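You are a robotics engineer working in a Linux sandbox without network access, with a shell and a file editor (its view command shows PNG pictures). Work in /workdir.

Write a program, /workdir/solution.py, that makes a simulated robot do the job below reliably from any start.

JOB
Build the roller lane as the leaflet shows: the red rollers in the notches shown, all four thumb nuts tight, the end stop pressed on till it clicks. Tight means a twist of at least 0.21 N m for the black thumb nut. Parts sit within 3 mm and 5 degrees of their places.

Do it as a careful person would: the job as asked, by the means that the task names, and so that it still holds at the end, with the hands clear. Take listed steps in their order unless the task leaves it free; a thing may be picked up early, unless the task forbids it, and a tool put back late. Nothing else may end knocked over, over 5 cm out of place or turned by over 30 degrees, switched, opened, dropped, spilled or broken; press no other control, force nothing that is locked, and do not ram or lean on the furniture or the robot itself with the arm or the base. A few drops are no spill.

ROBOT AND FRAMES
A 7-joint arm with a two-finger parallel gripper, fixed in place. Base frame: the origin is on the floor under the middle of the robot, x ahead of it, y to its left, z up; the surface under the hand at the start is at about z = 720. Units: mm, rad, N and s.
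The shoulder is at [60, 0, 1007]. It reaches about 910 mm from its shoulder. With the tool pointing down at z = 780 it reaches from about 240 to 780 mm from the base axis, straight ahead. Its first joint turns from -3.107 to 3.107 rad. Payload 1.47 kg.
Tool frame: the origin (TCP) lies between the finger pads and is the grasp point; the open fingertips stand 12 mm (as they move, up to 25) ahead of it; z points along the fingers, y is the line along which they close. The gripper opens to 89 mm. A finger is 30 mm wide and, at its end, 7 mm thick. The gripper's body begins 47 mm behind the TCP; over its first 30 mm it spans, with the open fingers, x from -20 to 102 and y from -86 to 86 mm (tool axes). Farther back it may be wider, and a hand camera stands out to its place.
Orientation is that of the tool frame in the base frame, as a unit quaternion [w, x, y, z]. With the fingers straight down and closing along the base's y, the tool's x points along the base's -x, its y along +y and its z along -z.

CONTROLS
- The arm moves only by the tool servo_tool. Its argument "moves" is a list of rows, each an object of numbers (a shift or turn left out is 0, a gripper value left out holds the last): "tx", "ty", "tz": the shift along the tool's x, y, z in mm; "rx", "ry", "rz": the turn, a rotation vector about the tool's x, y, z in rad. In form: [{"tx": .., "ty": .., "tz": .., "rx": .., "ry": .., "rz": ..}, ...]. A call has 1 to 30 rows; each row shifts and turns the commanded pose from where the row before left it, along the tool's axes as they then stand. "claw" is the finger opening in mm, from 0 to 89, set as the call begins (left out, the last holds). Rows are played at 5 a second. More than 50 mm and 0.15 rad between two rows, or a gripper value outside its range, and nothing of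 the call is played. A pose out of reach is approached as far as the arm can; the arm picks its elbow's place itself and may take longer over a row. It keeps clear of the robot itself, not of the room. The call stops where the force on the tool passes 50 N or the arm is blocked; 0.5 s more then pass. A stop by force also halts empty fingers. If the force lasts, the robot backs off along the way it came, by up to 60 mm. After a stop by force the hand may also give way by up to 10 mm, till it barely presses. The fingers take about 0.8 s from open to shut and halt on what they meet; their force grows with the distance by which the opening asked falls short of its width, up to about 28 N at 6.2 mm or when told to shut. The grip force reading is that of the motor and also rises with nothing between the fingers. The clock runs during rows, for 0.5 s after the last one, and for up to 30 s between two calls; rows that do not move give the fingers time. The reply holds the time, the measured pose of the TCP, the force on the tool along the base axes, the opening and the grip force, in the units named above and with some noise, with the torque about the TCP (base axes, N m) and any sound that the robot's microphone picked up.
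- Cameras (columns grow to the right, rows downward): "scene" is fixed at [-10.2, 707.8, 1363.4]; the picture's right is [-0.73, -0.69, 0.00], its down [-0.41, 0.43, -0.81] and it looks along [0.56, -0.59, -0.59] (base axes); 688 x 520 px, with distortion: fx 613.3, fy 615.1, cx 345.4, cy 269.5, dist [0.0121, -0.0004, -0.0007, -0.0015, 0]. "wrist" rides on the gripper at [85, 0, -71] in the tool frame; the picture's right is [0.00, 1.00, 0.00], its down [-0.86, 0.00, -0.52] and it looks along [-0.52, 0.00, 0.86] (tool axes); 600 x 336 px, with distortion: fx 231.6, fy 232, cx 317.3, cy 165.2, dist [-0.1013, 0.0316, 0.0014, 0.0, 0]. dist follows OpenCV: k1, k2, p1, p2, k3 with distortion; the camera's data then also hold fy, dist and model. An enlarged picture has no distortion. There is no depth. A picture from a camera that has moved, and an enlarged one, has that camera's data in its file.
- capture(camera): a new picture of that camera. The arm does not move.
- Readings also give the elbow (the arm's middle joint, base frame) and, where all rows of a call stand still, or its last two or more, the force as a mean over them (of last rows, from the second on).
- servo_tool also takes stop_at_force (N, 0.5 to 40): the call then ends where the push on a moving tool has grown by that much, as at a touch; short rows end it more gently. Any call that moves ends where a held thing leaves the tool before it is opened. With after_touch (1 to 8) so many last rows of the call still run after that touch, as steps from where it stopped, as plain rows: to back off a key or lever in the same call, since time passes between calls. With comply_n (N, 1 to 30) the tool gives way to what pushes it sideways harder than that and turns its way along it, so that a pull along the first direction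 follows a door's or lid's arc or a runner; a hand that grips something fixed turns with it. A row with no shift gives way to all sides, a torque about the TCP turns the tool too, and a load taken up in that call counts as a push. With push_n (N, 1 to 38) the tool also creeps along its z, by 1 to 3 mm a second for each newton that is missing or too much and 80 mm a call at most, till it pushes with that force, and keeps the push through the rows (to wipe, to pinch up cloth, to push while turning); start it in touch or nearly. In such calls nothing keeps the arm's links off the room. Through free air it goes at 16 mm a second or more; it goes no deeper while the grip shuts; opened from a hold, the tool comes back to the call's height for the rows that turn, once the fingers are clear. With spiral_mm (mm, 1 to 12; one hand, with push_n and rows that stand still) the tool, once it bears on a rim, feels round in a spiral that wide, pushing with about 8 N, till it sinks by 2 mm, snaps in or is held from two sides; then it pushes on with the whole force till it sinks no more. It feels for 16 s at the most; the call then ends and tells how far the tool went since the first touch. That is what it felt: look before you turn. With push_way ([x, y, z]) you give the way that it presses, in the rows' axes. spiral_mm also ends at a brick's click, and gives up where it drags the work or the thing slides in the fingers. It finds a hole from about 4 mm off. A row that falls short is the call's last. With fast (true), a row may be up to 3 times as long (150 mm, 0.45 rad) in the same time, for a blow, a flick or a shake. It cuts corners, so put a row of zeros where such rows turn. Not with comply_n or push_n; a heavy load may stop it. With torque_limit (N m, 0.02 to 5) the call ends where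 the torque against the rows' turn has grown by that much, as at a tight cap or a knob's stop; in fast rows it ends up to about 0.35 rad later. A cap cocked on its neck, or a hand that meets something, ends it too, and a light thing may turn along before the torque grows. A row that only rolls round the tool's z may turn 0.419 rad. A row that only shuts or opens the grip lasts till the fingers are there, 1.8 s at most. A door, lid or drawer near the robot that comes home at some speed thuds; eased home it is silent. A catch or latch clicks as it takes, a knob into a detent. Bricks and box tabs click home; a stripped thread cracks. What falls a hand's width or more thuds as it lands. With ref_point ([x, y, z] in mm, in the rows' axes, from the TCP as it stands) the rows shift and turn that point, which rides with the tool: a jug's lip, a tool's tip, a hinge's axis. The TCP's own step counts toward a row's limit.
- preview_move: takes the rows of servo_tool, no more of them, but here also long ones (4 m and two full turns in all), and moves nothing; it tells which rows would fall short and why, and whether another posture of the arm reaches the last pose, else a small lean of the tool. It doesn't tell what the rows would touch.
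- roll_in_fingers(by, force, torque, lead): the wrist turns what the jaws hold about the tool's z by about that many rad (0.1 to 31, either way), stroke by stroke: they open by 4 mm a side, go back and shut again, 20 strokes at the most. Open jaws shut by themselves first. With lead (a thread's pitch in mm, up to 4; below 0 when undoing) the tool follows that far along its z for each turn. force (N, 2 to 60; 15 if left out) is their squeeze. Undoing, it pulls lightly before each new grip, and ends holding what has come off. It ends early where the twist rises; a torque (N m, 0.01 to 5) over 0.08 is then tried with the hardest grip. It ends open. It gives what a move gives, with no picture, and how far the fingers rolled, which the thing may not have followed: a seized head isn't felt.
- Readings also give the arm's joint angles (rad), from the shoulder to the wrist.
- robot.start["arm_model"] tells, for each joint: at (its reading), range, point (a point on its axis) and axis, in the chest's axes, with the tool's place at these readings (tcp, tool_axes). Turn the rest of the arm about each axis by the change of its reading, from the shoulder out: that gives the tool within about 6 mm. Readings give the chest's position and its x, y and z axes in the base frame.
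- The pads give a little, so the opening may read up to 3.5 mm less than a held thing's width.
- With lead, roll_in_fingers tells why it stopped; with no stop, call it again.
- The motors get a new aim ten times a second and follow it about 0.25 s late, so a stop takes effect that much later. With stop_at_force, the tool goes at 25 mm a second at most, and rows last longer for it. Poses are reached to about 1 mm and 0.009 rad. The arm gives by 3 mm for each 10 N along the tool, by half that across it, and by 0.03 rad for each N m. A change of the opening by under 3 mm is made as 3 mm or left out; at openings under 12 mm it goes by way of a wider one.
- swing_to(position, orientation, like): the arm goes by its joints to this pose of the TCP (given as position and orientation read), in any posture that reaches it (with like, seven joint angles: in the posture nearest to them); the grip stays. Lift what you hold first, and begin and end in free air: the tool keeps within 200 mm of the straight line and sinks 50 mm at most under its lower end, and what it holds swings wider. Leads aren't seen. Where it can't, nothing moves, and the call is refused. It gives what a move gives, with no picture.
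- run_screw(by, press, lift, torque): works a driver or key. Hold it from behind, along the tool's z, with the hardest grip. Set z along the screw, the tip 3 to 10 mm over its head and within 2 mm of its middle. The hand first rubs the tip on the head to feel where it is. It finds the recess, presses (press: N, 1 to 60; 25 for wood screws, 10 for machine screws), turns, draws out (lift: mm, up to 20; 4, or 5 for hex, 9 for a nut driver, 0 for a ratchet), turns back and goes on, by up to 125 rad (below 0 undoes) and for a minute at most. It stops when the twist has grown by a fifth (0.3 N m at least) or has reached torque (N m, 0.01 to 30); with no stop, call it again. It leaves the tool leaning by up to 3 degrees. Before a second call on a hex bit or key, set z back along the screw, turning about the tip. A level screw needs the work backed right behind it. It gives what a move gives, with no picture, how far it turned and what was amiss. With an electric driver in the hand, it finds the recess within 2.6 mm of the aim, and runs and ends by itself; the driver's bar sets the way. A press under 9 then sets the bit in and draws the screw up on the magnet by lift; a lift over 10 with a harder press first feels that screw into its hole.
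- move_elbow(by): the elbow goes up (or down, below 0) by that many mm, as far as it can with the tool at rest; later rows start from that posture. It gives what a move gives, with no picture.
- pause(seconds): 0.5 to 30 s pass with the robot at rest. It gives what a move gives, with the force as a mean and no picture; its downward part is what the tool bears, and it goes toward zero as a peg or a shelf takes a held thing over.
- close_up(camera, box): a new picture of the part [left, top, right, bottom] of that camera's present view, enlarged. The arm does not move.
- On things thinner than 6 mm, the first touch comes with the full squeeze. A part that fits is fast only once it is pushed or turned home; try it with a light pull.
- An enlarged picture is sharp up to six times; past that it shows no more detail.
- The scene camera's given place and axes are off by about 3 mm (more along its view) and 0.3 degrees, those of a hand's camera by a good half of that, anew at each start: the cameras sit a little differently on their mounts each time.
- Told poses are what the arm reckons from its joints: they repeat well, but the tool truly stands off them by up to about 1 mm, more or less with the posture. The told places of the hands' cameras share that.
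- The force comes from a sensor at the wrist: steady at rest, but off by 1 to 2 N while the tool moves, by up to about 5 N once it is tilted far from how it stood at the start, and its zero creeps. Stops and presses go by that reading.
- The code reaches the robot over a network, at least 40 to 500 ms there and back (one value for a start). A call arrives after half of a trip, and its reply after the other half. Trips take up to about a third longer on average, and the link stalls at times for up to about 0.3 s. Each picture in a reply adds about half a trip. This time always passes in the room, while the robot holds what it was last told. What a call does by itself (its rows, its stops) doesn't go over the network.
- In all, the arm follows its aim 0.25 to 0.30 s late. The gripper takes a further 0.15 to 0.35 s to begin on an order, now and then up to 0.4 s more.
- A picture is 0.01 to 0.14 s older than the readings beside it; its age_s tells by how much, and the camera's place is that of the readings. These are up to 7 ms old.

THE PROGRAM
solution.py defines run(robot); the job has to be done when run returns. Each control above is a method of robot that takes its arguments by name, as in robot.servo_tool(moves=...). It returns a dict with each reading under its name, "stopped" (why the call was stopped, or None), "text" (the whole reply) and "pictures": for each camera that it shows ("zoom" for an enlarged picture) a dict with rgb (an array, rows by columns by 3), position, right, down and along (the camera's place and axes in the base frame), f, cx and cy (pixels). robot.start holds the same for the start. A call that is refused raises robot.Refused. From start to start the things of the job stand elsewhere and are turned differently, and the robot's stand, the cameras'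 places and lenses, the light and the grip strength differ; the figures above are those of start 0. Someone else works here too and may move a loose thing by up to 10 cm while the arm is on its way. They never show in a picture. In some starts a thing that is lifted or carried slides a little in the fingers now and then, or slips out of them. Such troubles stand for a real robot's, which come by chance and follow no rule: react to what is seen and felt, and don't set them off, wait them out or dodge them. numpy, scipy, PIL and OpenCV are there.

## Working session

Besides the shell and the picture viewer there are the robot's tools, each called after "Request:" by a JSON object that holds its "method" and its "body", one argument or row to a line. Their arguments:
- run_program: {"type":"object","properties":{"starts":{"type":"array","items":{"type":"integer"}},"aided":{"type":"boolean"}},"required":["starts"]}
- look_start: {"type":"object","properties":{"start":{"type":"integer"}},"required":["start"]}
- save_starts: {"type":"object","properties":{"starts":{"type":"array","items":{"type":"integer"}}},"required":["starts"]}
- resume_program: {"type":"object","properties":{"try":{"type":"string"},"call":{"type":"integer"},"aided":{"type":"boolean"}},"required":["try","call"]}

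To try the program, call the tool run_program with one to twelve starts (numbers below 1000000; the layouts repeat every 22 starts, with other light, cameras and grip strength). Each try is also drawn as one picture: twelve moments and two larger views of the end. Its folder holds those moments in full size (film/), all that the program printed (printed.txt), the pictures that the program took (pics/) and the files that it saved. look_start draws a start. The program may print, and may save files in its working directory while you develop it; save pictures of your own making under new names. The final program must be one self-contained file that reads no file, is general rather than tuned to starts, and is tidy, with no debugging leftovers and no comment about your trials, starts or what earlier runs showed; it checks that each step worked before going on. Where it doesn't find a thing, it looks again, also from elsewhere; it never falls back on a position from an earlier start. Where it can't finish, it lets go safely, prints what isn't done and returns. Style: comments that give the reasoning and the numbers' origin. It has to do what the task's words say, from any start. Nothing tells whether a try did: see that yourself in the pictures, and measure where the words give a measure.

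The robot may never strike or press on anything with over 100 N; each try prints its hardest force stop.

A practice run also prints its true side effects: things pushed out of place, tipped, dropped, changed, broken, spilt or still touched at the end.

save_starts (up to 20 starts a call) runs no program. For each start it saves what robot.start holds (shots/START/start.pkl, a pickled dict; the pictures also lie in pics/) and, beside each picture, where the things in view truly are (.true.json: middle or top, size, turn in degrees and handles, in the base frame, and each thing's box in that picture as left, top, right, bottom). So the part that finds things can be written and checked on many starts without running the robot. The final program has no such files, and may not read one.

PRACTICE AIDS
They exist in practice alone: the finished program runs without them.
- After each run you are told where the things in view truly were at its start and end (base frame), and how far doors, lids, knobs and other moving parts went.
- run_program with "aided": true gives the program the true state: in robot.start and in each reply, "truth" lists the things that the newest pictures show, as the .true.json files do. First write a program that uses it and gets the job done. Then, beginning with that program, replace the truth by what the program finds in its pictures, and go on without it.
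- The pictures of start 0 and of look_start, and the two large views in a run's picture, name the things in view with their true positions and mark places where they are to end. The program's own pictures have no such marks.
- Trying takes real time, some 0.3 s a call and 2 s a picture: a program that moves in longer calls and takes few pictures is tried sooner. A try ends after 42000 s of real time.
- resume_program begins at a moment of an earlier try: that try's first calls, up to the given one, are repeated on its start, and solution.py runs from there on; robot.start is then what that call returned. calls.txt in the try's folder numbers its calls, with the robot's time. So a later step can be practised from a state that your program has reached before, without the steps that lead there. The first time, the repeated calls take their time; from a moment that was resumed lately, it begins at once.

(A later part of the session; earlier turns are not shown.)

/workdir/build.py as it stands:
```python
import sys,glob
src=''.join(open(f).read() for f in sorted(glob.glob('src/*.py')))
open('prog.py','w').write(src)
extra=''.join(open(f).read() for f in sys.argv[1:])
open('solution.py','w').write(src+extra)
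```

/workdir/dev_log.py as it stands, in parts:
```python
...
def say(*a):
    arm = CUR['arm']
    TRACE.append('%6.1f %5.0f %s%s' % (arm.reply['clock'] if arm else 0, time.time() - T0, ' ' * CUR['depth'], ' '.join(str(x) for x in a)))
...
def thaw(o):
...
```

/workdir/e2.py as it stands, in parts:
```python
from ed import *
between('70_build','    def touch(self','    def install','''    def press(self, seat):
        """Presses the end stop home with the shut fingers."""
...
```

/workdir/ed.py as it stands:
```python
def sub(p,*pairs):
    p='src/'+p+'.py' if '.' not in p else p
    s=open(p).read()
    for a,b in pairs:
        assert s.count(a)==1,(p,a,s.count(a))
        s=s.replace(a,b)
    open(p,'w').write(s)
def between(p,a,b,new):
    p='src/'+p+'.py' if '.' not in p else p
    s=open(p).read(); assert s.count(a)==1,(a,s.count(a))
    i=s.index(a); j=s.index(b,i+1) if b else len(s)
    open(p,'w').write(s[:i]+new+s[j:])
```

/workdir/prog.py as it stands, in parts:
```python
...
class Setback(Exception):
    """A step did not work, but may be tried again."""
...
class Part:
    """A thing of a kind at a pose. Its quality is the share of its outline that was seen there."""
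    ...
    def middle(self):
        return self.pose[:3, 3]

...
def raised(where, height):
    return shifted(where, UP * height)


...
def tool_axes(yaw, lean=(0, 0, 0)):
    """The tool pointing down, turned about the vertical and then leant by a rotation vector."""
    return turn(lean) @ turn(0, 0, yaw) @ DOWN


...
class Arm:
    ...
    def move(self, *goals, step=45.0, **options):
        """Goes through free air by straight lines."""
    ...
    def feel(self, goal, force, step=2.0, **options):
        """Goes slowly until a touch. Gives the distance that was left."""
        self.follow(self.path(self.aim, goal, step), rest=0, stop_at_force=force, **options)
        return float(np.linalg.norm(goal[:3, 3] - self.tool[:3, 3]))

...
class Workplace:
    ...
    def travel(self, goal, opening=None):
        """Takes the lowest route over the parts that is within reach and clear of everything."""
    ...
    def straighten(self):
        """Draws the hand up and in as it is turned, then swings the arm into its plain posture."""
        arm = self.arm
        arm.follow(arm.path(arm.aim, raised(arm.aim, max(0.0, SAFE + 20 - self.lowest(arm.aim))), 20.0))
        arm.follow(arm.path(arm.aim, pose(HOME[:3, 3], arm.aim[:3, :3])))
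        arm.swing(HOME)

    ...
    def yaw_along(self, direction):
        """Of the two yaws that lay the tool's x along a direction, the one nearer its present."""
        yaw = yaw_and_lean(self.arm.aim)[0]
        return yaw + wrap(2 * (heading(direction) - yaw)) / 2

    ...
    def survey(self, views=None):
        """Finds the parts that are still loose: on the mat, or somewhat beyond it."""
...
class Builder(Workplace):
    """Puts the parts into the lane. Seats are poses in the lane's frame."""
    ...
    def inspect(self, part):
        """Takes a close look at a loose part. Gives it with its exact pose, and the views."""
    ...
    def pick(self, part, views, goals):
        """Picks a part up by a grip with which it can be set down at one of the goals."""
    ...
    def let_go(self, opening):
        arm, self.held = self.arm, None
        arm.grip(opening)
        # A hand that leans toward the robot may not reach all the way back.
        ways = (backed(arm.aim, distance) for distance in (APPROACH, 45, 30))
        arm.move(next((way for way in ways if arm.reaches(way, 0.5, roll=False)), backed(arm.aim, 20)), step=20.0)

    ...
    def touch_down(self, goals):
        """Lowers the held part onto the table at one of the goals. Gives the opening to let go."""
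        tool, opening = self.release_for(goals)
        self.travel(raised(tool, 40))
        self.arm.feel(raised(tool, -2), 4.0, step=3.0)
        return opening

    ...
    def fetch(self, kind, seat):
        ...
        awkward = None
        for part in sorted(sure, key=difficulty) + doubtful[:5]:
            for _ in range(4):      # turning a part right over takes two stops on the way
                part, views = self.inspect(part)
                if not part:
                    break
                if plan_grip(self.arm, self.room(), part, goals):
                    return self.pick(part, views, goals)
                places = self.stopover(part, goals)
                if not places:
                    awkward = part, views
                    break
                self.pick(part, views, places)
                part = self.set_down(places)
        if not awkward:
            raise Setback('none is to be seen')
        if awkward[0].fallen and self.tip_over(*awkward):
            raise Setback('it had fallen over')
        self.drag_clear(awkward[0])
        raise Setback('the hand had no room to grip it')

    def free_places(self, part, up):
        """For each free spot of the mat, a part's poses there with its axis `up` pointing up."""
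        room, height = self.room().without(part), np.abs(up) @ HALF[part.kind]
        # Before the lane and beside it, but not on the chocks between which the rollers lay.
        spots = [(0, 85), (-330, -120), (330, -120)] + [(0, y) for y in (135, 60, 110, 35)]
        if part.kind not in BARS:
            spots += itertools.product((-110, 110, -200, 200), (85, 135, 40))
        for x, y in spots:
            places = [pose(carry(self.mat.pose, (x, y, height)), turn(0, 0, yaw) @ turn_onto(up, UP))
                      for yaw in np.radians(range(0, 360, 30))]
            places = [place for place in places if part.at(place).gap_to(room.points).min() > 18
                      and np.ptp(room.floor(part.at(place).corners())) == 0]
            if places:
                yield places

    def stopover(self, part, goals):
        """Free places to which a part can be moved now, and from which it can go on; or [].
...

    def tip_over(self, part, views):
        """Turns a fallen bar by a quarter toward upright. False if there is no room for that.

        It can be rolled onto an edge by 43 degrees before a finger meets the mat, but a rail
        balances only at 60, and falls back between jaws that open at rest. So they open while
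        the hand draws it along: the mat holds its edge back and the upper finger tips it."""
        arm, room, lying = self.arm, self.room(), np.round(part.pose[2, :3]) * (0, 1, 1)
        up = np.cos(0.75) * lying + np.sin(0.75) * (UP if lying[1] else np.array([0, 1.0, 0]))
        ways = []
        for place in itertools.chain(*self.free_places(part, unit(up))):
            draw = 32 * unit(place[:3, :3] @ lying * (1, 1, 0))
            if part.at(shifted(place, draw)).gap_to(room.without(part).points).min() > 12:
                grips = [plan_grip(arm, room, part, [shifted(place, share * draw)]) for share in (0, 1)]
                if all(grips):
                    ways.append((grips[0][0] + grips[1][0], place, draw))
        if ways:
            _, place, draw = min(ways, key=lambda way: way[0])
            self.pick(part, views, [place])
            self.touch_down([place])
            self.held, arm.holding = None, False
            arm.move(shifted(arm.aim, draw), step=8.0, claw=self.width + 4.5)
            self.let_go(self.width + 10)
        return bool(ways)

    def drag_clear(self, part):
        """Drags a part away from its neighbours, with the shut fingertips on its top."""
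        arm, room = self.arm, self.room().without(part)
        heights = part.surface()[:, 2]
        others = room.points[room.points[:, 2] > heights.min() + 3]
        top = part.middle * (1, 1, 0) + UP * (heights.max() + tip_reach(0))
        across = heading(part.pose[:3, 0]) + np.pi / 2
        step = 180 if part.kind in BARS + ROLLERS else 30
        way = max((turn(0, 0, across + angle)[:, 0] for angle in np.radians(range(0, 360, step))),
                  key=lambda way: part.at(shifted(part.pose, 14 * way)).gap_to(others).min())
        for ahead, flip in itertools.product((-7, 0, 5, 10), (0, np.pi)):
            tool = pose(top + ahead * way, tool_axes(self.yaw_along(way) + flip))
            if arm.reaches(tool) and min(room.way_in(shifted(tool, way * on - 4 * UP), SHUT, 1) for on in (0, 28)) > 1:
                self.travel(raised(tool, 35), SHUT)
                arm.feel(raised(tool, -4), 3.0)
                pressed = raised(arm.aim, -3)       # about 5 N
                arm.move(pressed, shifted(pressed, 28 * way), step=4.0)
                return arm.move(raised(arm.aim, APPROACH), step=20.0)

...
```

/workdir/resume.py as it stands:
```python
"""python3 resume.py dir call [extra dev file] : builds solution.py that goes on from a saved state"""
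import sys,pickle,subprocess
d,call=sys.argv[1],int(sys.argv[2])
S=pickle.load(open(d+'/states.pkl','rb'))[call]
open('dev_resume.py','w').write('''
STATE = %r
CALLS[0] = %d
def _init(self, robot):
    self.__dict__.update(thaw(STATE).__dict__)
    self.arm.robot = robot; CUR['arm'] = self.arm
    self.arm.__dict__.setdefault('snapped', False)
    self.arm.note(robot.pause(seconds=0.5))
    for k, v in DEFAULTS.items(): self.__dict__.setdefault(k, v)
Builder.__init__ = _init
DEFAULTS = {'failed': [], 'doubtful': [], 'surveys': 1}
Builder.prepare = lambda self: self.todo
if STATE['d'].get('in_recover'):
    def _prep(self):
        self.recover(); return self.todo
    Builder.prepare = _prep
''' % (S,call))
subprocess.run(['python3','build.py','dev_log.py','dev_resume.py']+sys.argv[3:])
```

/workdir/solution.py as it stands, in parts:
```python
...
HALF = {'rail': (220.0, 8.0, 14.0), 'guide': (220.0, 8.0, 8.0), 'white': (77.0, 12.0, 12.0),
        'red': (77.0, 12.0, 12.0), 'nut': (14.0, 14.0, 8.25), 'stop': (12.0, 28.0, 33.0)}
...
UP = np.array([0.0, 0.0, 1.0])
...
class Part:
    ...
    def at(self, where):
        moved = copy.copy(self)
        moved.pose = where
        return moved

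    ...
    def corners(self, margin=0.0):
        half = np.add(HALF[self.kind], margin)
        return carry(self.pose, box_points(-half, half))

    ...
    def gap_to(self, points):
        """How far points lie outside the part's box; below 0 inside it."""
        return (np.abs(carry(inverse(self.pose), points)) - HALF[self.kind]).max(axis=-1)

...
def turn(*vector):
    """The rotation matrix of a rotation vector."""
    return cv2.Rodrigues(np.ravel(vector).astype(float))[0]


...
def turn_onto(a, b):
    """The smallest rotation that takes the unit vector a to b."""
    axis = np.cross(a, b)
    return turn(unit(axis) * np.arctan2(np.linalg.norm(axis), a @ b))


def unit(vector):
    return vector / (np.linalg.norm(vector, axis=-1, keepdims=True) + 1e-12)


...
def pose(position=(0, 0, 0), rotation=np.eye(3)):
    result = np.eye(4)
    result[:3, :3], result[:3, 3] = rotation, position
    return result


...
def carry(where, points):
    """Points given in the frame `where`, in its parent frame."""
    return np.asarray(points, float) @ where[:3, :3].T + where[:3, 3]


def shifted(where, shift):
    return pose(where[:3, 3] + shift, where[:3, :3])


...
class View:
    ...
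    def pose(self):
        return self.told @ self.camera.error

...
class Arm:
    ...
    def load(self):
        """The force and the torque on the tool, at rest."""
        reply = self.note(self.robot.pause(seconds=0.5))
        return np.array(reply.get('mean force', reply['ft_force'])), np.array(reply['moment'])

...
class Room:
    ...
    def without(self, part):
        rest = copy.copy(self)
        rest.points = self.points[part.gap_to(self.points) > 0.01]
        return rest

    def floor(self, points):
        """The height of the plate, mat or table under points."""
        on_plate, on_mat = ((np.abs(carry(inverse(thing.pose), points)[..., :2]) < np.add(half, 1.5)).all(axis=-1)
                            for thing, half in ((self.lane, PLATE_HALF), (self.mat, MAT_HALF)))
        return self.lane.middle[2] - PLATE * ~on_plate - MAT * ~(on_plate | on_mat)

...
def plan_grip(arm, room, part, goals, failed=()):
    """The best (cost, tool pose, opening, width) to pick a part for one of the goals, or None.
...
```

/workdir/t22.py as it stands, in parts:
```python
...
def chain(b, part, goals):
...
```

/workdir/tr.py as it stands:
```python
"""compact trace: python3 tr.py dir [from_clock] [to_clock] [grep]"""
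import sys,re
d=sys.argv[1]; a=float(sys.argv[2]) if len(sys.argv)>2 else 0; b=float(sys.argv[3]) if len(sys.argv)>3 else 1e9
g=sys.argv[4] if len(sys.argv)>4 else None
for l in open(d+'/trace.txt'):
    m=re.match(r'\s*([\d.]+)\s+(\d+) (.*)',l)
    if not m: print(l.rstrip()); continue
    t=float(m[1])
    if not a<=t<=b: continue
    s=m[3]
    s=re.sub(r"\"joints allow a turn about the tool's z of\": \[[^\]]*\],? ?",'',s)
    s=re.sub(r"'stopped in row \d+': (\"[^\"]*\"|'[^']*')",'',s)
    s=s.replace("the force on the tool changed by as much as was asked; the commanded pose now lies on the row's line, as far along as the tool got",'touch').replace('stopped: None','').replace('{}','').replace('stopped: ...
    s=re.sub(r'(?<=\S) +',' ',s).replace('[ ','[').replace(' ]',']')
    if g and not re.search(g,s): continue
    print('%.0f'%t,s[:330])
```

Request:
{"method": "resume_program", "body": {
  "try": "026_start33",
  "call": 146,
  "aided": true
}}

```text
start 33: the program ran to its end; ended at 1499 s after 438 calls; force stops 0; side effects: none; picture: runs/032_start33/film.png
truly, at the start (base frame, mm): notched rail middle [509.0, -30.0, 740.0], turned -90.0 degrees; yellow guide middle [427.0, -30.0, 734.0], turned -90.0 degrees; notched rail middle [468.0, -30.0, 740.0], turned -90.0 degrees; yellow guide middle [387.0, -30.0, 734.0], turned -90.0 degrees; white roller middle [511.0, 310.0, 738.0], turned -90.0 degrees; red brake roller middle [563.0, -370.0, 738.0], turned -90.0 degrees; white roller middle [407.0, 310.0, 738.0], turned -90.0 degrees; white roller middle [459.0, -370.0, 738.0], turned -90.0 degrees; red brake roller middle [563.0, 310.0, 738.0], turned -90.0 degrees; white roller middle [615.0, -370.0, 738.0], turned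 -90.0 degrees; white roller middle [459.0, 310.0, 738.0], turned -90.0 degrees; white roller middle [511.0, -370.0, 738.0], turned -90.0 degrees; white roller middle [615.0, 310.0, 738.0], turned -90.0 degrees; white roller middle [407.0, -370.0, 738.0], turned -90.0 degrees; black thumb nut middle [694.0, 239.0, 734.0], turned -138.0 degrees; black thumb nut middle [665.0, 294.0, 734.0], turned -126.0 degrees
truly, at the end (base frame, mm): notched rail middle [458.0, -31.0, 734.0], turned -90.0 degrees; yellow guide middle [502.0, -119.0, 734.0], turned -95.0 degrees; notched rail middle [696.0, -31.0, 746.0], turned -90.0 degrees; yellow guide middle [387.0, -30.0, 734.0], turned -90.0 degrees; white roller middle [511.0, 310.0, 738.0], turned -90.0 degrees; red brake roller middle [563.0, -370.0, 738.0], turned -90.0 degrees; white roller middle [407.0, 310.0, 738.0], turned -90.0 degrees; white roller middle [459.0, -370.0, 738.0], turned -90.0 degrees; red brake roller middle [563.0, 310.0, 738.0], turned -90.0 degrees; white roller middle [615.0, -370.0, 738.0], turned -90.0 degrees; white roller middle [459.0, 310.0, 738.0], turned -90.0 degrees; white roller middle [511.0, -370.0, 738.0], turned -90.0 degrees; white roller middle [615.0, 310.0, 738.0], turned -90.0 degrees; white roller middle [407.0, -370.0, 738.0], turned -90.0 degrees; black thumb nut middle [694.0, 239.0, 734.0], turned -138.0 degrees; black thumb nut middle [665.0, 294.0, 734.0], turned -126.0 degrees
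getting ready: the hand has no room to set it down
The lane is built.
calls 584 real 1504
```

```bash
cd /workdir && grep " T \|SETB\|Error" $(ls -d runs/* | tail -1)/trace.txt | cut -c1-200
```

```text
 331.5     7 T before rail True [-0. -1.  0.]
 338.1    12 T False 5 s [('not', 519.0, -90.0, 90), ('yel', 427.0, -90.0, 0), ('not', 696.0, -90.0, 0), ('yel', 387.0, -90.0, 0)]
 393.8    94 T before rail True [-0.   -1.    0.01]
 400.4   101 T False 5 s [('not', 519.0, -90.0, 90), ('yel', 427.0, -90.0, 0), ('not', 696.0, -90.0, 0), ('yel', 387.0, -90.0, 0)]
 456.3   189 T before rail True [ 0. -1.  0.]
 462.8   195 T False 5 s [('not', 519.0, -90.0, 90), ('yel', 427.0, -90.0, 0), ('not', 696.0, -90.0, 0), ('yel', 387.0, -90.0, 0)]
 513.8   267 T before rail True [ 0. -1.  0.]
 520.5   273 T False 6 s [('not', 519.0, -90.0, 90), ('yel', 427.0, -90.0, 0), ('not', 696.0, -90.0, 0), ('yel', 387.0, -90.0, 0)]
 575.7   373 T before rail True [-0.   -1.    0.01]
 582.5   380 T False 5 s [('not', 519.0, -90.0, 90), ('yel', 427.0, -90.0, 0), ('not', 696.0, -90.0, 0), ('yel', 387.0, -90.0, 0)]
 638.1   471 T before rail True [ 0. -1.  0.]
 645.0   478 T False 6 s [('not', 519.0, -90.0, 90), ('yel', 427.0, -90.0, 0), ('not', 696.0, -90.0, 0), ('yel', 387.0, -90.0, 0)]
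 698.6   555 T before guide False [-0.01 -0.01  1.  ]
 732.5   600 T True 44 s [('not', 519.0, -90.0, 90), ('yel', 445.0, -90.0, 90), ('not', 696.0, -90.0, 0), ('yel', 387.0, -90.0, 0)]
 788.9   679 T before guide True [-0.  1.  0.]
 795.7   684 T False 4 s [('not', 519.0, -90.0, 90), ('yel', 445.0, -90.0, 90), ('not', 696.0, -90.0, 0), ('yel', 387.0, -90.0, 0)]
 851.0   752 T before guide True [-0.  1. -0.]
 866.6   768  !! SETBACK the hand has no room to set it down
 874.2   778 T before rail True [ 0. -1.  0.]
 904.3   820 T True 41 s [('not', 458.0, -90.0, 90), ('yel', 502.0, -95.0, 90), ('not', 696.0, -90.0, 0), ('yel', 387.0, -90.0, 0)]
 956.0   876 T before rail True [-0. -1.  0.]
 962.8   880 T False 3 s [('not', 458.0, -90.0, 90), ('yel', 502.0, -95.0, 90), ('not', 696.0, -90.0, 0), ('yel', 387.0, -90.0, 0)]
1017.5   942 T before rail True [-0. -1. -0.]
1024.3   947 T False 4 s [('not', 458.0, -90.0, 90), ('yel', 502.0, -95.0, 90), ('not', 696.0, -90.0, 0), ('yel', 387.0, -90.0, 0)]
1079.6  1017 T before rail True [-0. -1. -0.]
1086.5  1022 T False 4 s [('not', 458.0, -90.0, 90), ('yel', 502.0, -95.0, 90), ('not', 696.0, -90.0, 0), ('yel', 387.0, -90.0, 0)]
1141.0  1086 T before rail True [ 0. -1.  0.]
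1148.0  1092 T False 4 s [('not', 458.0, -90.0, 90), ('yel', 502.0, -95.0, 90), ('not', 696.0, -90.0, 0), ('yel', 387.0, -90.0, 0)]
1203.6  1160 T before rail True [-0. -1. -0.]
1210.4  1165 T False 4 s [('not', 458.0, -90.0, 90), ('yel', 502.0, -95.0, 90), ('not', 696.0, -90.0, 0), ('yel', 387.0, -90.0, 0)]
1262.4  1228 T before guide True [-0.  1. -0.]
1269.4  1234 T False 4 s [('not', 458.0, -90.0, 90), ('yel', 502.0, -95.0, 90), ('not', 696.0, -90.0, 0), ('yel', 387.0, -90.0, 0)]
1325.0  1310 T before guide True [-0.  1. -0.]
1332.0  1315 T False 4 s [('not', 458.0, -90.0, 90), ('yel', 502.0, -95.0, 90), ('not', 696.0, -90.0, 0), ('yel', 387.0, -90.0, 0)]
1382.8  1377 T before guide True [-0.  1. -0.]
1389.6  1382 T False 4 s [('not', 458.0, -90.0, 90), ('yel', 502.0, -95.0, 90), ('not', 696.0, -90.0, 0), ('yel', 387.0, -90.0, 0)]
1441.8  1445 T before guide True [-0.  1. -0.]
1448.8  1449 T False 4 s [('not', 458.0, -90.0, 90), ('yel', 502.0, -95.0, 90), ('not', 696.0, -90.0, 0), ('yel', 387.0, -90.0, 0)]
```

```bash
cd /workdir && cat t30.py | head -30; grep -n "class Lane" -A62 src/20_view.py; python3 tr.py runs/032_start33 690 910 | grep -v "fit\|loose" | cut -c1-210
```

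```text
from off import *
import solution as S
def setup(d,n):
    V,cam=load(d,use_error=True)
    idx=[i for i,e in enumerate(V.L) if e['tag'].startswith('overlook')]
    st=pickle.load(open(d+'/states.pkl','rb'))
    rec=[min(st)]+[k for k in sorted(st) if st[k]['d'].get('in_recover')]
    later=[k for k in sorted(st) if k>rec[n]]
    b=S.thaw(st[later[0] if n and later else rec[n]]); lane=Lane(b.lane.pose); lane.built=[Part(p.kind,p.pose) for p in b.lane.built]
    vs=[V[i] for i in idx[6*n:6*n+6]]
    for v in vs: v.camera.error=V.L[-1]['error']
    corners=carry(b.mat.pose,np.c_[rectangle(0,0,*np.add(MAT_HALF,BEYOND)),np.zeros(4)])
    return vs,lane,np.c_[corners.min(axis=0),corners.max(axis=0)][:2],b
if __name__=='__main__':
  for d,n,c in (('28',1,(-138,31)),('28',2,(-138,31)),('28',4,(-130,31)),('22',4,(-133,13)),('22',5,(-133,13)),('22',15,(152,0))):
    vs,lane,area,b=setup('runs/026_start'+d,n)
    P=lane.grooves()+proposals(vs,area,'white',STENCILS['white'][0])
    for i,p in enumerate(P):
        l=carry(inverse(lane.pose),p[:3,3])
        if np.hypot(*(l[:2]-c))<35:
            r=part_at(vs,'white',p,lane,[])
            print(d,n,i,l.round(),'yaw %.2f'%heading((inverse(lane.pose)@p)[:3,0]),r and (carry(inverse(lane.pose),r.middle).round(),(inverse(lane.pose)@r.pose)[:3,0],round(r.quality,2)))
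239:class Lane(Part):
240-    """The plate, and the parts that are built onto it with their poses in its frame."""
241-
242-    def __init__(self, where):
243-        super().__init__('lane', where)
244-        self.built = []
245-        self.bare = False           # whether to leave the parts out of the outline
246-
247-    def parts(self):
248-        return [part.at(self.pose @ part.pose) for part in self.built]
249-
250-    def grooves(self):
251-        """The poses of rollers that would rest between two seated neighbours."""
252-        rollers = [part for part in self.parts() if part.kind in ROLLERS]
253-        return [pose((a.middle + b.middle) / 2 + 14.7 * UP, a.pose[:3, :3])     # 24 mm from either
254-                for a, b in itertools.combinations(rollers, 2) if a.gap_to(b.middle) < 40]
255-
256-    def could_bear(self, roller):
257-        """False if a roller would hang in the air, or balance along a rail or another roller."""
258-        along = unit(roller.pose[:3, 0] * (1, 1, 0))
259-        return roller.middle[2] < self.middle[2] + 48 and not any(
260-            abs(part.pose[:3, 0] @ along) > 0.93 and part.gap_to(np.r_[roller.middle[:2], part.middle[2]]) < 3
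261-            for part in self.parts())
262-
263-    def outline(self, eye):
264-        """What shows of the rim, the arrow, the studs' tops and the parts."""
265-        strokes = [(None, np.vstack(polygon(rectangle(0, 0, *PLATE_HALF), 0) + polygon(ARROW, 0, 2.0)))]
266-        for part in [] if self.bare else self.built:
267-            own = part.outline(carry(inverse(part.pose), eye))
268-            strokes.append((part, np.c_[carry(part.pose, own[:, :3]), own[:, 3:] @ part.pose[:3, :3].T]))
269-        shown = [ring(x, y, STUD_TOP, 2.05, 40) for x, y in STUDS]      # within their chamfers
270-        for owner, stroke in strokes:
271-            for part in self.built:
272-                if part is not owner:
273-                    stroke = stroke[~part.hides(stroke[:, :3], eye)]
274-            shown.append(stroke)
275-        return np.vstack(shown)
276-
277-    def surface(self):
278-        studs = [tube_points(3, 0, STUD_TOP) + (x, y, 0) for x, y in STUDS]
279-        tab = box_points(-np.array(TAB_HALF), np.array(TAB_HALF), 4.0) + (TAB_X, 0, TAB_HALF[2])
280-        return carry(self.pose, np.vstack(studs + [tab] + [part.surface() for part in self.built]))
281-
282-
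283-# ---------------------------------------------------------------------------------------------
284-# Fitting outlines to pictures
285-# ---------------------------------------------------------------------------------------------
286-FAINT = 0.035       # the least contrast that is an edge; grain stays under about 0.02
287-
288-
289-def edges_of(view, part, reach):
290-    """The outline's points that show in a view, and what View.find_edges gives for them."""
291-    outline = part.outline(carry(inverse(part.pose), view.eye))
292-    points, tangents = carry(part.pose, outline[:, :3]), outline[:, 3:] @ part.pose[:3, :3].T
293-    shown = view.shows(points, 4)
294-    if shown.sum() < 6:
295-        return None
296-    return (points[shown],) + view.find_edges(points[shown], tangents[shown], reach)
297-
298-
299-def support(views, part):
300-    """The share of an outline that lies on an edge of the views, to 0.7 mm or a pixel."""
301-    found = filter(None, (edges_of(view, part, 1.5) for view in views))
699 T before guide False [-0.01 -0.01 1.]
699 tip_over guide [1.09 196.92 2.31] tilt 0.01 q 1.00 call 283
699  pick guide [1.09 196.92 2.31] tilt 0.01 q 1.00 call 283
707   . feel{ 5.0} pos [427.2, -30.4, 762.4] F [1.0, -0.8, 0.1] M [0.12, 0.16, -0.04] op 26.0 
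715   held [-0.38 0. 27.93] x [-1. -0. 0.] z [-0. 0. -1.] open 16.0 lean [0. -0.01 0.] joints [0.17 -0.04 -0.25 2.62 -0.02 0.55 1.5] model roll 1.49
717  . feel{ 4.0} pos [450.4, -32.3, 758.2] F [0.8, 0.3, 2.5] M [-0.07, -0.09, -0.04] op 16.0 row 14: touch 
726  -> True
726 straighten call 296
732 T True 44 s [('not', 519.0, -90.0, 90), ('yel', 445.0, -90.0, 90), ('not', 696.0, -90.0, 0), ('yel', 387.0, -90.0, 0)]
732 survey call 300
751 inspect guide [-1.54 179.39 3.73] tilt 0.01 q 0.92 call 314
789 T before guide True [-0. 1. 0.]
789 tip_over guide [-0.67 179.4 2.02] tilt 1.57 q 1.00 call 318
789  -> False
789 straighten call 318
796 T False 4 s [('not', 519.0, -90.0, 90), ('yel', 445.0, -90.0, 90), ('not', 696.0, -90.0, 0), ('yel', 387.0, -90.0, 0)]
796 survey call 322
814 inspect guide [-1.1 179.67 3.34] tilt 1.58 q 1.00 call 336
851 T before guide True [-0. 1. -0.]
851 tip_over guide [-0.57 179.5 2.54] tilt 1.57 q 1.00 call 340
851  pick guide [-0.57 179.5 2.54] tilt 1.57 q 1.00 call 340
859   . feel{ 5.0} pos [444.7, -31.5, 760.9] F [0.6, -0.4, 0.7] M [0.08, 0.09, -0.03] op 31.5 
867   held [0.24 -0. 26.12] x [-1. -0. -0.] z [0. -1. 0.] open 16.0 lean [-0.01 -0. 0.] joints [1.46 0.54 -1.5 2.49 0.8 0.78 0.91] model roll 1.50
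867  !! SETBACK the hand has no room to set it down
867 inspect rail [0.1 104.87 2.67] tilt 1.57 q 0.99 call 347
874 T before rail True [0. -1. 0.]
874 tip_over rail [0.38 104.72 2.02] tilt 1.57 q 1.00 call 351
874  pick rail [0.38 104.72 2.02] tilt 1.57 q 1.00 call 351
874   . servo_tool {'claw': 44.0} pos [519.9, -31.2, 819.4] F [0.8, -0.3, 0.3] M [0.06, 0.12, -0.03] op 44.5 {'mean force': [1.0, -0.4, -0.15], 'heard': 'thud'}
878   . feel{ 5.0} pos [520.2, -30.8, 760.6] F [0.8, -0.4, 0.5] M [0.06, 0.12, -0.02] op 44.5 
887   held [0. 0. 26.49] x [-1. 0. -0.01] z [0. 1. 0.] open 28.0 lean [-0. 0. 0.] joints [1.12 0.66 -1.24 2.21 0.84 0.89 0.91] model roll 1.50
890  . feel{ 4.0} pos [474.8, -30.9, 773.9] F [0.5, 0.7, -1.2] M [-0.02, -0.27, 0.04] op 28.0 row 11: touch 
898  -> True
898 straighten call 364
904 T True 41 s [('not', 458.0, -90.0, 90), ('yel', 502.0, -95.0, 90), ('not', 696.0, -90.0, 0), ('yel', 387.0, -90.0, 0)]
904 survey call 368
```

```bash
cd /workdir && python3 build.py dev_log.py && cat > t32.py <<'E'
import pickle,itertools,numpy as np,time
import solution as S
from solution import *
st=pickle.load(open('runs/026_start33/states.pkl','rb'))
b=thaw(st[146]); arm=b.arm
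part=[p for p in b.loose if p.fallen][0]
part=part.at(b.lane.pose@pose((0,104.9,2),turn(np.pi/2,0,0)));b.loose=[p for p in b.loose if not p.fallen]+[part]
room=b.room(); lying=np.round(part.pose[2,:3])*(0,1,1)
up=unit(np.cos(.75)*lying+np.sin(.75)*UP); h=np.abs(up)@HALF['rail']
for y in range(0,110,10):
  for yaw in np.radians(range(0,360,30)):
    place=pose(carry(b.mat.pose,(0,y,h)),turn(0,0,yaw)@turn_onto(up,UP))
    if abs(place[1,0])<0.99: continue
    way=unit(place[:3,:3]@lying*(1,1,0))
    out=[]
    for d in (0,20,32):
        pl=shifted(place,d*way)
        g=plan_grip(arm,room,part,[pl])
        out.append('%5.1f %d %s'%(part.at(pl).gap_to(room.without(part).points).min(),np.ptp(room.floor(part.at(pl).corners())),g and round(g[0],2)))
    print(y+82,way.round(1),out)
E
timeout 500 python3 t32.py
```

```text
82 [-1.  0.  0.] [' -3.8 6 None', '  9.9 0 None', ' 18.0 0 None']
82 [ 1. -0.  0.] [' -3.8 6 None', ' -6.1 0 None', '  2.1 0 None']
92 [-1.  0.  0.] ['  3.0 6 None', ' 16.7 0 None', ' 24.9 0 None']
92 [ 1. -0.  0.] ['  3.5 6 None', ' -7.9 6 None', ' -4.7 0 None']
102 [-1.  0.  0.] ['  9.9 0 None', ' 23.5 0 None', ' 27.4 0 None']
102 [ 1. -0.  0.] [' 10.6 0 None', ' -3.8 6 None', ' -8.0 6 None']
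112 [-1.  0.  0.] [' 16.7 0 None', ' 28.8 0 None', ' 20.5 0 None']
112 [ 1. -0.  0.] [' 17.4 0 None', '  3.5 6 None', ' -5.2 6 None']
122 [-1.  0.  0.] [' 23.5 0 None', ' 21.9 0 None', ' 13.7 0 None']
122 [ 1. -0.  0.] [' 24.2 0 1.35', ' 10.6 0 None', '  2.1 6 None']
132 [-1.  0.  0.] [' 28.8 0 None', ' 15.1 0 None', '  6.9 0 None']
132 [ 1. -0.  0.] [' 28.9 0 1.35', ' 17.4 0 None', '  9.2 0 None']
142 [-1.  0.  0.] [' 21.9 0 None', '  8.2 0 None', '  0.1 0 None']
142 [ 1. -0.  0.] [' 21.8 0 1.35', ' 24.2 0 1.35', ' 16.0 0 None']
152 [-1.  0.  0.] [' 15.1 0 None', '  1.4 0 None', ' -7.0 0 None']
152 [ 1. -0.  0.] [' 14.9 0 1.35', ' 28.9 0 1.35', ' 22.8 0 1.35']
162 [-1.  0.  0.] ['  8.2 0 None', ' -5.6 0 None', ' -7.9 0 None']
162 [ 1. -0.  0.] ['  8.1 0 1.35', ' 21.8 0 1.35', ' 29.7 0 1.35']
172 [-1.  0.  0.] ['  1.4 0 None', ' -7.6 0 None', ' -7.7 0 None']
172 [ 1. -0.  0.] ['  1.3 0 1.35', ' 14.9 0 1.35', ' 23.2 0 1.35']
182 [-1.  0.  0.] [' -5.6 0 None', ' -8.0 0 None', ' -3.6 0 None']
182 [ 1. -0.  0.] [' -5.5 0 1.35', '  8.1 0 1.35', ' 16.3 0 1.35']
```

```bash
cd /workdir && python3 - <<'E'
from ed import *
between('70_build','    def tip_over(','    def drag_clear(','''    def tip_over(self, part, views):
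        """Turns a fallen bar by a quarter toward upright. False if there is no room for that.

        It can be rolled onto an edge by 43 degrees before a finger meets the mat, but a rail
        balances only at 60, and falls back between jaws that open at rest. So they open while
        the hand draws it along: the mat holds its edge back and the upper finger tips it."""
        arm, room, lying = self.arm, self.room(), np.round(part.pose[2, :3]) * (0, 1, 1)
        up = np.cos(0.75) * lying + np.sin(0.75) * (UP if lying[1] else np.array([0, 1.0, 0]))
        others, ways = room.without(part).points, []
        for place in itertools.chain(*self.free_places(part, unit(up), 8)):
            draw = 30 * unit(place[:3, :3] @ lying * (1, 1, 0))
            ends = [place, shifted(place, draw)]
            gap = min(20, *(part.at(end).gap_to(others).min() for end in ends))
            grips = [gap > 8 and plan_grip(arm, room, part, [end]) for end in ends]
            if all(grips):
                ways.append((grips[0][0] + grips[1][0] - gap / 20, place, draw))
        if ways:
            _, place, draw = min(ways, key=lambda way: way[0])
            self.pick(part, views, [place])
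            self.touch_down([raised(place, 2)])     # some slack for how it sits in the fingers
            self.held, arm.holding = None, False
            arm.move(shifted(arm.aim, draw), step=8.0, claw=self.width + 4.5)
            self.let_go(self.width + 10)
        return bool(ways)

''')
sub('70_build',
("self.arm.feel(raised(tool, -2), 4.0, step=3.0)\n        return opening","self.arm.feel(raised(tool, -4), 4.0, step=3.0)\n        return opening"),
("def free_places(self, part, up):","def free_places(self, part, up, gap=18):"),
("[(0, y) for y in (135, 60, 110, 35)]","[(0, y) for y in (135, 60, 110, 35, 72, 122, 97, 47)]"),
("gap_to(room.points).min() > 18\n","gap_to(room.points).min() > gap\n"),
("""                places = self.stopover(part, goals)
""","""                if part.fallen and self.tip_over(part, views):
                    raise Setback('it had fallen over')
                places = self.stopover(part, goals)
"""),
("""                    awkward = part, views
""","""                    awkward = part
"""),
("""        if awkward[0].fallen and self.tip_over(*awkward):
            raise Setback('it had fallen over')
        self.drag_clear(awkward[0])
""","""        self.drag_clear(awkward)
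"""))
E
cat > dev_x.py <<'E'
def truth(self, tag):
    r = self.arm.robot.capture(camera='wrist')
    t = r['truth']; t = t['things'] if isinstance(t, dict) else t
    t = [x for x in t if x['name'] in ('notched rail', 'yellow guide')]
    say('T', tag, [(x['name'][:3], x['centre'][0], x['yaw'], x['tilt']) for x in t])
def _prep2(self):
    for kind in ('rail',) * 5 + ('guide',) * 2:
        parts = [p for p in self.loose if p.kind == kind]
        part = max(parts, key=lambda p: p.fallen + p.middle[0] / 1000)
        part, views = self.inspect(part)
        say('T before', kind, part.fallen, part.pose[2, :3])
        t = time.time()
        r = self.tip_over(part, views)
        self.straighten()
        truth(self, '%s %d s' % (r, time.time() - t))
        if not r: break
        self.survey()
    return []
Builder.prepare = _prep2
ATTEMPTS = 1
E
python3 resume.py runs/026_start33 146 dev_x.py
```

```text
(no output)
```

Request:
{"method": "resume_program", "body": {
  "try": "026_start33",
  "call": 146,
  "aided": true
}}

```text
start 33: the program ran to its end; ended at 798 s after 189 calls; force stops 0; side effects: none; picture: runs/033_start33/film.png
truly, at the start (base frame, mm): notched rail middle [509.0, -30.0, 740.0], turned -90.0 degrees; yellow guide middle [427.0, -30.0, 734.0], turned -90.0 degrees; notched rail middle [468.0, -30.0, 740.0], turned -90.0 degrees; yellow guide middle [387.0, -30.0, 734.0], turned -90.0 degrees; white roller middle [511.0, 310.0, 738.0], turned -90.0 degrees; red brake roller middle [563.0, -370.0, 738.0], turned -90.0 degrees; white roller middle [407.0, 310.0, 738.0], turned -90.0 degrees; white roller middle [459.0, -370.0, 738.0], turned -90.0 degrees; red brake roller middle [563.0, 310.0, 738.0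], turned -90.0 degrees; white roller middle [615.0, -370.0, 738.0], turned -90.0 degrees; white roller middle [459.0, 310.0, 738.0], turned -90.0 degrees; white roller middle [511.0, -370.0, 738.0], turned -90.0 degrees; white roller middle [615.0, 310.0, 738.0], turned -90.0 degrees; white roller middle [407.0, -370.0, 738.0], turned -90.0 degrees; black thumb nut middle [694.0, 239.0, 734.0], turned -138.0 degrees; black thumb nut middle [665.0, 294.0, 734.0], turned -126.0 degrees
truly, at the end (base frame, mm): notched rail middle [462.0, -30.0, 734.0], turned 90.0 degrees; yellow guide middle [427.0, -30.0, 734.0], turned -90.0 degrees; notched rail middle [696.0, -31.0, 746.0], turned -90.0 degrees; yellow guide middle [387.0, -30.0, 734.0], turned -90.0 degrees; white roller middle [511.0, 310.0, 738.0], turned -90.0 degrees; red brake roller middle [563.0, -370.0, 738.0], turned -90.0 degrees; white roller middle [407.0, 310.0, 738.0], turned -90.0 degrees; white roller middle [459.0, -370.0, 738.0], turned -90.0 degrees; red brake roller middle [563.0, 310.0, 738.0], turned -90.0 degrees; white roller middle [615.0, -370.0, 738.0], turned -90.0 degrees; white roller middle [459.0, 310.0, 738.0], turned -90.0 degrees; white roller middle [511.0, -370.0, 738.0], turned -90.0 degrees; white roller middle [615.0, 310.0, 738.0], turned -90.0 degrees; white roller middle [407.0, -370.0, 738.0], turned -90.0 degrees; black thumb nut middle [694.0, 239.0, 734.0], turned -138.0 degrees; black thumb nut middle [665.0, 294.0, 734.0], turned -126.0 degrees
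The lane is built.
calls 335 real 548
```

```bash
cd /workdir && grep " T \|SETB\|Error" $(ls -d runs/* | tail -1)/trace.txt | cut -c1-200
```

```text
 331.4     6 T before rail True [-0.   -1.    0.01]
 362.9    47 T True 40 s [('not', 496.0, -90.0, 0), ('yel', 427.0, -90.0, 0), ('not', 696.0, -90.0, 0), ('yel', 387.0, -90.0, 0)]
 418.3   112 T before rail False [-0. -0.  1.]
 454.7   154 T True 41 s [('not', 496.0, -90.0, 90), ('yel', 427.0, -90.0, 0), ('not', 696.0, -90.0, 0), ('yel', 387.0, -90.0, 0)]
 511.7   223 T before rail True [0. 1. 0.]
 553.2   269 T True 45 s [('not', 462.0, 90.0, 90), ('yel', 427.0, -90.0, 0), ('not', 696.0, -90.0, 0), ('yel', 387.0, -90.0, 0)]
 609.2   339 T before rail True [-0. -1.  0.]
 643.9   378 T True 37 s [('not', 463.0, 90.0, 90), ('yel', 427.0, -90.0, 0), ('not', 696.0, -90.0, 0), ('yel', 387.0, -90.0, 0)]
 695.1   437 T before rail True [ 0.   -1.    0.01]
 730.0   474 T True 36 s [('not', 462.0, 90.0, 90), ('yel', 427.0, -90.0, 0), ('not', 696.0, -90.0, 0), ('yel', 387.0, -90.0, 0)]
 786.3   542 T before guide False [-0. -0.  1.]
 792.9   546 T False 3 s [('not', 462.0, 90.0, 90), ('yel', 427.0, -90.0, 0), ('not', 696.0, -90.0, 0), ('yel', 387.0, -90.0, 0)]
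```

```bash
cd /workdir && python3 tr.py runs/033_start33 0 910 "held|feel|servo" | cut -c1-230; grep -n "servo_tool" runs/033_start33/calls.txt | sed -n '1,3p' | cut -c1-300
```

```text
336   . feel{ 5.0} pos [520.1, -31.7, 759.9] F [0.7, -0.4, 0.5] M [0.05, 0.1, -0.01] op 43.5 
344   held [-0.15 -0. 26.09] x [-1. -0. 0.] z [-0. 1. -0.] open 28.0 lean [0. 0. 0.] joints [-0.58 0.27 0.51 2.26 -0.21 0.66 1.64] model roll 1.49
347  . feel{ 4.0} pos [488.3, -31.6, 760.3] F [0.7, 0.2, -1.2] M [0.06, -0.28, 0.01] op 28.0 row 15: touch 
429   . feel{ 5.0} pos [496.5, -30.3, 761.5] F [0.6, -0.5, 0.6] M [0.07, 0.08, -0.02] op 32.5 
437   held [0.16 -0. 21.29] x [-1. -0. -0.] z [0. 0. -1.] open 16.0 lean [-0. 0. 0.] joints [0.35 0.18 -0.42 2.36 0.12 0.62 1.41] model roll 1.51
440  . feel{ 4.0} pos [496.7, -30.9, 757.0] F [0.8, 0.6, -0.7] M [-0.19, -0.22, 0.0] op 16.0 row 15: touch 
520   . feel{ 5.0} pos [495.4, -30.9, 760.2] F [0.8, -0.1, 0.3] M [0.03, 0.13, -0.02] op 44.0 
528   held [0.25 -0. 26.5] x [-1. 0. 0.] z [-0. -1. -0.] open 28.0 lean [0. 0. 0.] joints [0.16 0.17 -0.23 2.36 0.07 0.62 1.46] model roll 1.51
538  . feel{ 4.0} pos [487.5, -31.7, 762.7] F [0.4, 0.5, -1.5] M [-0.05, -0.2, 0.01] op 28.0 row 15: touch 
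618   . feel{ 5.0} pos [461.8, -30.1, 762.6] F [0.9, -0.3, 0.2] M [0.05, 0.14, -0.02] op 33.5 
625   held [-0.3 0. 28.84] x [-1. -0. 0.] z [-0. 1. 0.] open 28.0 lean [-0. 0. 0.] joints [0.28 0.07 -0.35 2.48 0.04 0.6 1.47] model roll 1.51
628  . feel{ 4.0} pos [488.9, -31.4, 762.3] F [1.0, 0.3, -1.4] M [-0.03, -0.22, 0.01] op 28.0 row 15: touch 
704   . feel{ 5.0} pos [463.4, -31.0, 761.8] F [1.2, -0.4, 0.5] M [0.07, 0.2, -0.02] op 34.0 
711   held [0.07 -0. 28.08] x [-1. -0. -0.] z [-0. 1. -0.] open 28.0 lean [0. 0. 0.] joints [0.2 0.07 -0.27 2.48 0.04 0.6 1.47] model roll 1.50
714  . feel{ 4.0} pos [489.9, -31.0, 761.7] F [1.2, 0.1, -1.4] M [-0.08, -0.19, -0.03] op 28.0 row 15: touch 
3:3 4.6 s servo_tool
4:4 5.4 s servo_tool
5:5 8.1 s servo_tool
```

```bash
cd /workdir && sed -i 's/arm.move(shifted(arm.aim, draw), step=8.0, claw/arm.move(shifted(arm.aim, draw), claw/' src/70_build.py && cat > dev_x.py <<'E'
def truth(self, tag):
    r = self.arm.robot.capture(camera='wrist')
    t = r['truth']; t = t['things'] if isinstance(t, dict) else t
    t = [x for x in t if x['name'] in ('notched rail', 'yellow guide')]
    say('T', tag, [(x['name'][:3], x['centre'][0], x['yaw'], x['tilt']) for x in t])
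    return t
def _prep2(self):
    part = [p for p in self.loose if p.fallen][0]
    for i in range(11):
        part, views = self.inspect(part)
        say('T before', part.fallen, part.pose[2, :3])
        r = self.tip_over(part, views)
        self.travel(pose((480, -30, 950), self.arm.aim[:3, :3]))
        self.travel(pose((480, -30, 950), tool_axes(self.yaw_along(self.lane.pose[:3, 0]))))
        t = truth(self, '%s' % r)
        if not r: break
        x = min([x for x in t if x['name'][0] == 'n'], key=lambda x: x['centre'][0])
        part = Part('rail', pose(x['centre'], turn(0, 0, np.radians(x['yaw'])) @ turn(np.radians(x['tilt']), 0, 0)))
        self.loose.append(part)
    return []
Builder.prepare = _prep2
ATTEMPTS = 1
E
python3 resume.py runs/026_start33 146 dev_x.py
```

```text
(no output)
```

Request:
{"method": "resume_program", "body": {
  "try": "026_start33",
  "call": 146,
  "aided": true
}}

```text
start 33: the program ran to its end; ended at 746 s after 228 calls; force stops 0; side effects: none; picture: runs/034_start33/film.png
truly, at the start (base frame, mm): notched rail middle [509.0, -30.0, 740.0], turned -90.0 degrees; yellow guide middle [427.0, -30.0, 734.0], turned -90.0 degrees; notched rail middle [468.0, -30.0, 740.0], turned -90.0 degrees; yellow guide middle [387.0, -30.0, 734.0], turned -90.0 degrees; white roller middle [511.0, 310.0, 738.0], turned -90.0 degrees; red brake roller middle [563.0, -370.0, 738.0], turned -90.0 degrees; white roller middle [407.0, 310.0, 738.0], turned -90.0 degrees; white roller middle [459.0, -370.0, 738.0], turned -90.0 degrees; red brake roller middle [563.0, 310.0, 738.0], turned -90.0 degrees; white roller middle [615.0, -370.0, 738.0], turned -90.0 degrees; white roller middle [459.0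, 310.0, 738.0], turned -90.0 degrees; white roller middle [511.0, -370.0, 738.0], turned -90.0 degrees; white roller middle [615.0, 310.0, 738.0], turned -90.0 degrees; white roller middle [407.0, -370.0, 738.0], turned -90.0 degrees; black thumb nut middle [694.0, 239.0, 734.0], turned -138.0 degrees; black thumb nut middle [665.0, 294.0, 734.0], turned -126.0 degrees
truly, at the end (base frame, mm): notched rail middle [500.0, -30.0, 740.0], turned 90.0 degrees; yellow guide middle [427.0, -30.0, 734.0], turned -90.0 degrees; notched rail middle [696.0, -31.0, 746.0], turned -90.0 degrees; yellow guide middle [387.0, -30.0, 734.0], turned -90.0 degrees; white roller middle [511.0, 310.0, 738.0], turned -90.0 degrees; red brake roller middle [563.0, -370.0, 738.0], turned -90.0 degrees; white roller middle [407.0, 310.0, 738.0], turned -90.0 degrees; white roller middle [459.0, -370.0, 738.0], turned -90.0 degrees; red brake roller middle [563.0, 310.0, 738.0], turned -90.0 degrees; white roller middle [615.0, -370.0, 738.0], turned -90.0 degrees; white roller middle [459.0, 310.0, 738.0], turned -90.0 degrees; white roller middle [511.0, -370.0, 738.0], turned -90.0 degrees; white roller middle [615.0, 310.0, 738.0], turned -90.0 degrees; white roller middle [407.0, -370.0, 738.0], turned -90.0 degrees; black thumb nut middle [694.0, 239.0, 734.0], turned -138.0 degrees; black thumb nut middle [665.0, 294.0, 734.0], turned -126.0 degrees
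The lane is built.
calls 374 real 555
```

```bash
cd /workdir && python3 tr.py $(ls -d runs/* | tail -1) 0 9100 " T |SETB|Error|held|4.0" | cut -c1-140
```

```text
335   fit pick rail views [0, 1, 2] q 0.98 [0.98 1. 0.98] moved [-0.12 -0.3 -0.23] [-0.4 0.6 -3.8]
344   held [-0.12 -0. 26.27] x [-1. -0. 0.] z [-0. 1. 0.] open 28.0 lean [0. 0.01 0.] joints [-0.56 0.27 0.5 2.26 -0.21 0.67 1.65] model rol
347  . feel{ 4.0} pos [487.2, -31.5, 760.5] F [0.5, 0.3, -1.3] M [0.02, -0.27, -0.01] op 28.0 row 15: touch 
370   fit pick rail views [3, 4, 5] q 0.95 [1. 1. 0.91] moved [0.02 0.17 0.] [-0.4 0.3 -0.1]
378   held [0.63 0. 26.58] x [1. 0. 0.] z [-0. 1. 0.] open 28.0 lean [-0. -0. 0.] joints [-0.53 0.16 0.45 2.39 -0.13 0.61 1.6] model roll 1.
381  . feel{ 4.0} pos [487.3, -30.8, 760.7] F [0.6, 0.6, -1.2] M [-0.05, -0.29, 0.05] op 28.0 row 15: touch 
414   held [0.08 -0. 21.35] x [1. 0. -0.] z [-0. 0. -1.] open 16.0 lean [0. 0. 0.] joints [-0.44 0.19 0.37 2.34 -0.11 0.63 1.59] model roll 
416  . feel{ 4.0} pos [496.1, -32.3, 757.6] F [0.6, 0.2, -1.4] M [-0.1, -0.21, 0.0] op 16.0 row 15: touch 
439   fit pick rail views [9, 10, 11] q 0.98 [1. 1. 0.96] moved [0. -0.14 0.1] [0.2 -0.2 -1.4]
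440   . feel{ 5.0} pos [513.3, -32.0, 759.9] F [0.7, -0.4, 0.5] M [0.05, 0.11, -0.02] op 44.0 
448   held [0.03 0. 26.39] x [1. 0. -0.] z [0. -1. 0.] open 28.0 lean [0. 0. 0.] joints [-0.36 0.22 0.29 2.29 -0.1 0.64 1.58] model roll 1.5
457  . feel{ 4.0} pos [487.9, -31.1, 760.6] F [0.7, 0.1, -0.9] M [0.06, -0.25, 0.03] op 28.0 row 15: touch 
471 T True [('not', 490.0, 90.0, 90), ('yel', 427.0, -90.0, 0), ('not', 696.0, -90.0, 0), ('yel', 387.0, -90.0, 0)]
476 tip_over rail [-0.81 134.03 1.92] tilt 1.57 q 1.00 call 232
476  pick rail [-0.81 134.03 1.92] tilt 1.57 q 1.00 call 232
485   . feel{ 5.0} pos [490.6, -31.5, 759.6] F [0.5, -0.3, 0.5] M [0.03, 0.06, -0.03] op 43.5 
493   held [0.12 0. 25.84] x [-1. -0. -0.01] z [-0. 1. -0.] open 28.0 lean [-0.01 -0.01 0.] joints [-0.36 0.15 0.28 2.39 -0.08 0.6 1.56] mod
495  . feel{ 4.0} pos [487.8, -31.5, 759.9] F [0.4, 0.6, -1.4] M [-0.15, -0.25, 0.03] op 28.0 row 15: touch 
528   held [-0.19 0. 22.16] x [-1. 0. 0.] z [-0. 0. -1.] open 16.0 lean [0. 0. 0.] joints [-0.35 0.18 0.27 2.35 -0.08 0.62 1.56] model roll 
530  . feel{ 4.0} pos [496.9, -31.7, 757.7] F [1.0, 0.3, -1.5] M [-0.05, -0.18, 0.03] op 16.0 row 15: touch 
553   fit pick rail views [18, 19, 20] q 0.97 [1. 1. 0.95] moved [-0.05 0.34 0.11] [-0.7 -0.6 1.8]
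554   . feel{ 5.0} pos [513.1, -30.5, 760.5] F [0.9, -0.3, 0.3] M [0.06, 0.15, -0.03] op 44.0 
562   held [-0.01 0. 26.56] x [-1. 0. -0.] z [-0. -1. 0.] open 28.0 lean [-0. 0. 0.] joints [-0.34 0.22 0.28 2.3 -0.1 0.64 1.57] model roll 
572  . feel{ 4.0} pos [487.8, -31.6, 760.7] F [0.9, 0.1, -1.4] M [-0.04, -0.16, 0.0] op 28.0 row 15: touch 
591  fit inspect rail views [21, 22] q 1.00 [1. 1.] moved [0.71 -0.34 0.1] [-2.9 -1.1 -3.8]
610   held [0.22 -0. 21.73] x [1. 0. 0.] z [0. 0. -1.] open 16.0 lean [0. 0. 0.] joints [-0.35 0.15 0.27 2.39 -0.07 0.62 1.55] model roll 1.
612  . feel{ 4.0} pos [497.5, -31.4, 757.5] F [1.1, 0.5, -1.3] M [-0.12, -0.19, 0.02] op 16.0 row 15: touch 
637   . feel{ 5.0} pos [518.3, -32.3, 760.1] F [1.0, -0.5, 0.1] M [0.07, 0.15, -0.03] op 44.0 
644   held [0.21 -0. 26.3] x [1. 0. -0.] z [0. -1. 0.] open 28.0 lean [0. 0. 0.] joints [-0.27 0.24 0.2 2.27 -0.08 0.64 1.57] model roll 1.5
654  . feel{ 4.0} pos [487.1, -31.8, 760.3] F [0.9, 0.5, -1.3] M [0.01, -0.21, 0.02] op 28.0 row 15: touch 
681   fit pick rail views [27, 28, 29] q 0.90 [1. 0.94 0.86] moved [-0.05 0.1 -0.17] [-0.5 0.1 2.5]
682   . feel{ 5.0} pos [482.9, -33.0, 759.3] F [1.1, -0.5, 0.3] M [0.07, 0.18, -0.03] op 44.0 
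690   held [0.1 0. 25.83] x [-1. -0. -0.] z [-0. 1. -0.] open 28.0 lean [0. 0. 0.] joints [-0.26 0.14 0.18 2.41 -0.04 0.6 1.53] model roll 1
692  . feel{ 4.0} pos [488.0, -31.3, 759.8] F [1.0, 0.4, -1.3] M [0.0, -0.17, 0.01] op 28.0 row 15: touch 
724   held [-0.12 -0. 26.24] x [-1. 0. 0.] z [0. 1. -0.] open 28.0 lean [0. 0. 0.] joints [-0.19 0.15 0.12 2.39 -0.03 0.61 1.52] model roll 
726  . feel{ 4.0} pos [488.4, -31.2, 760.1] F [1.2, 0.3, -1.3] M [-0.03, -0.19, 0.04] op 28.0 row 15: touch 
```

```bash
cd /workdir && grep " T True" runs/034_start33/trace.txt | cut -c1-60
```

```text
 360.6    44 T True [('not', 488.0, -90.0, 90), ('yel', 427.
 393.7    83 T True [('not', 500.0, -90.0, 0), ('yel', 427.0
 429.4   133 T True [('not', 513.0, -90.0, 90), ('yel', 427.
 471.0   185 T True [('not', 490.0, 90.0, 90), ('yel', 427.0
 508.0   236 T True [('not', 499.0, 90.0, 0), ('yel', 427.0,
 543.6   288 T True [('not', 512.0, 90.0, 90), ('yel', 427.0
 585.2   339 T True [('not', 487.0, -90.0, 0), ('yel', 427.0
 625.8   393 T True [('not', 518.0, -90.0, 90), ('yel', 427.
 667.5   450 T True [('not', 483.0, 90.0, 90), ('yel', 427.0
 705.3   505 T True [('not', 489.0, 90.0, 90), ('yel', 427.0
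 739.3   551 T True [('not', 500.0, 90.0, 0), ('yel', 427.0,
```

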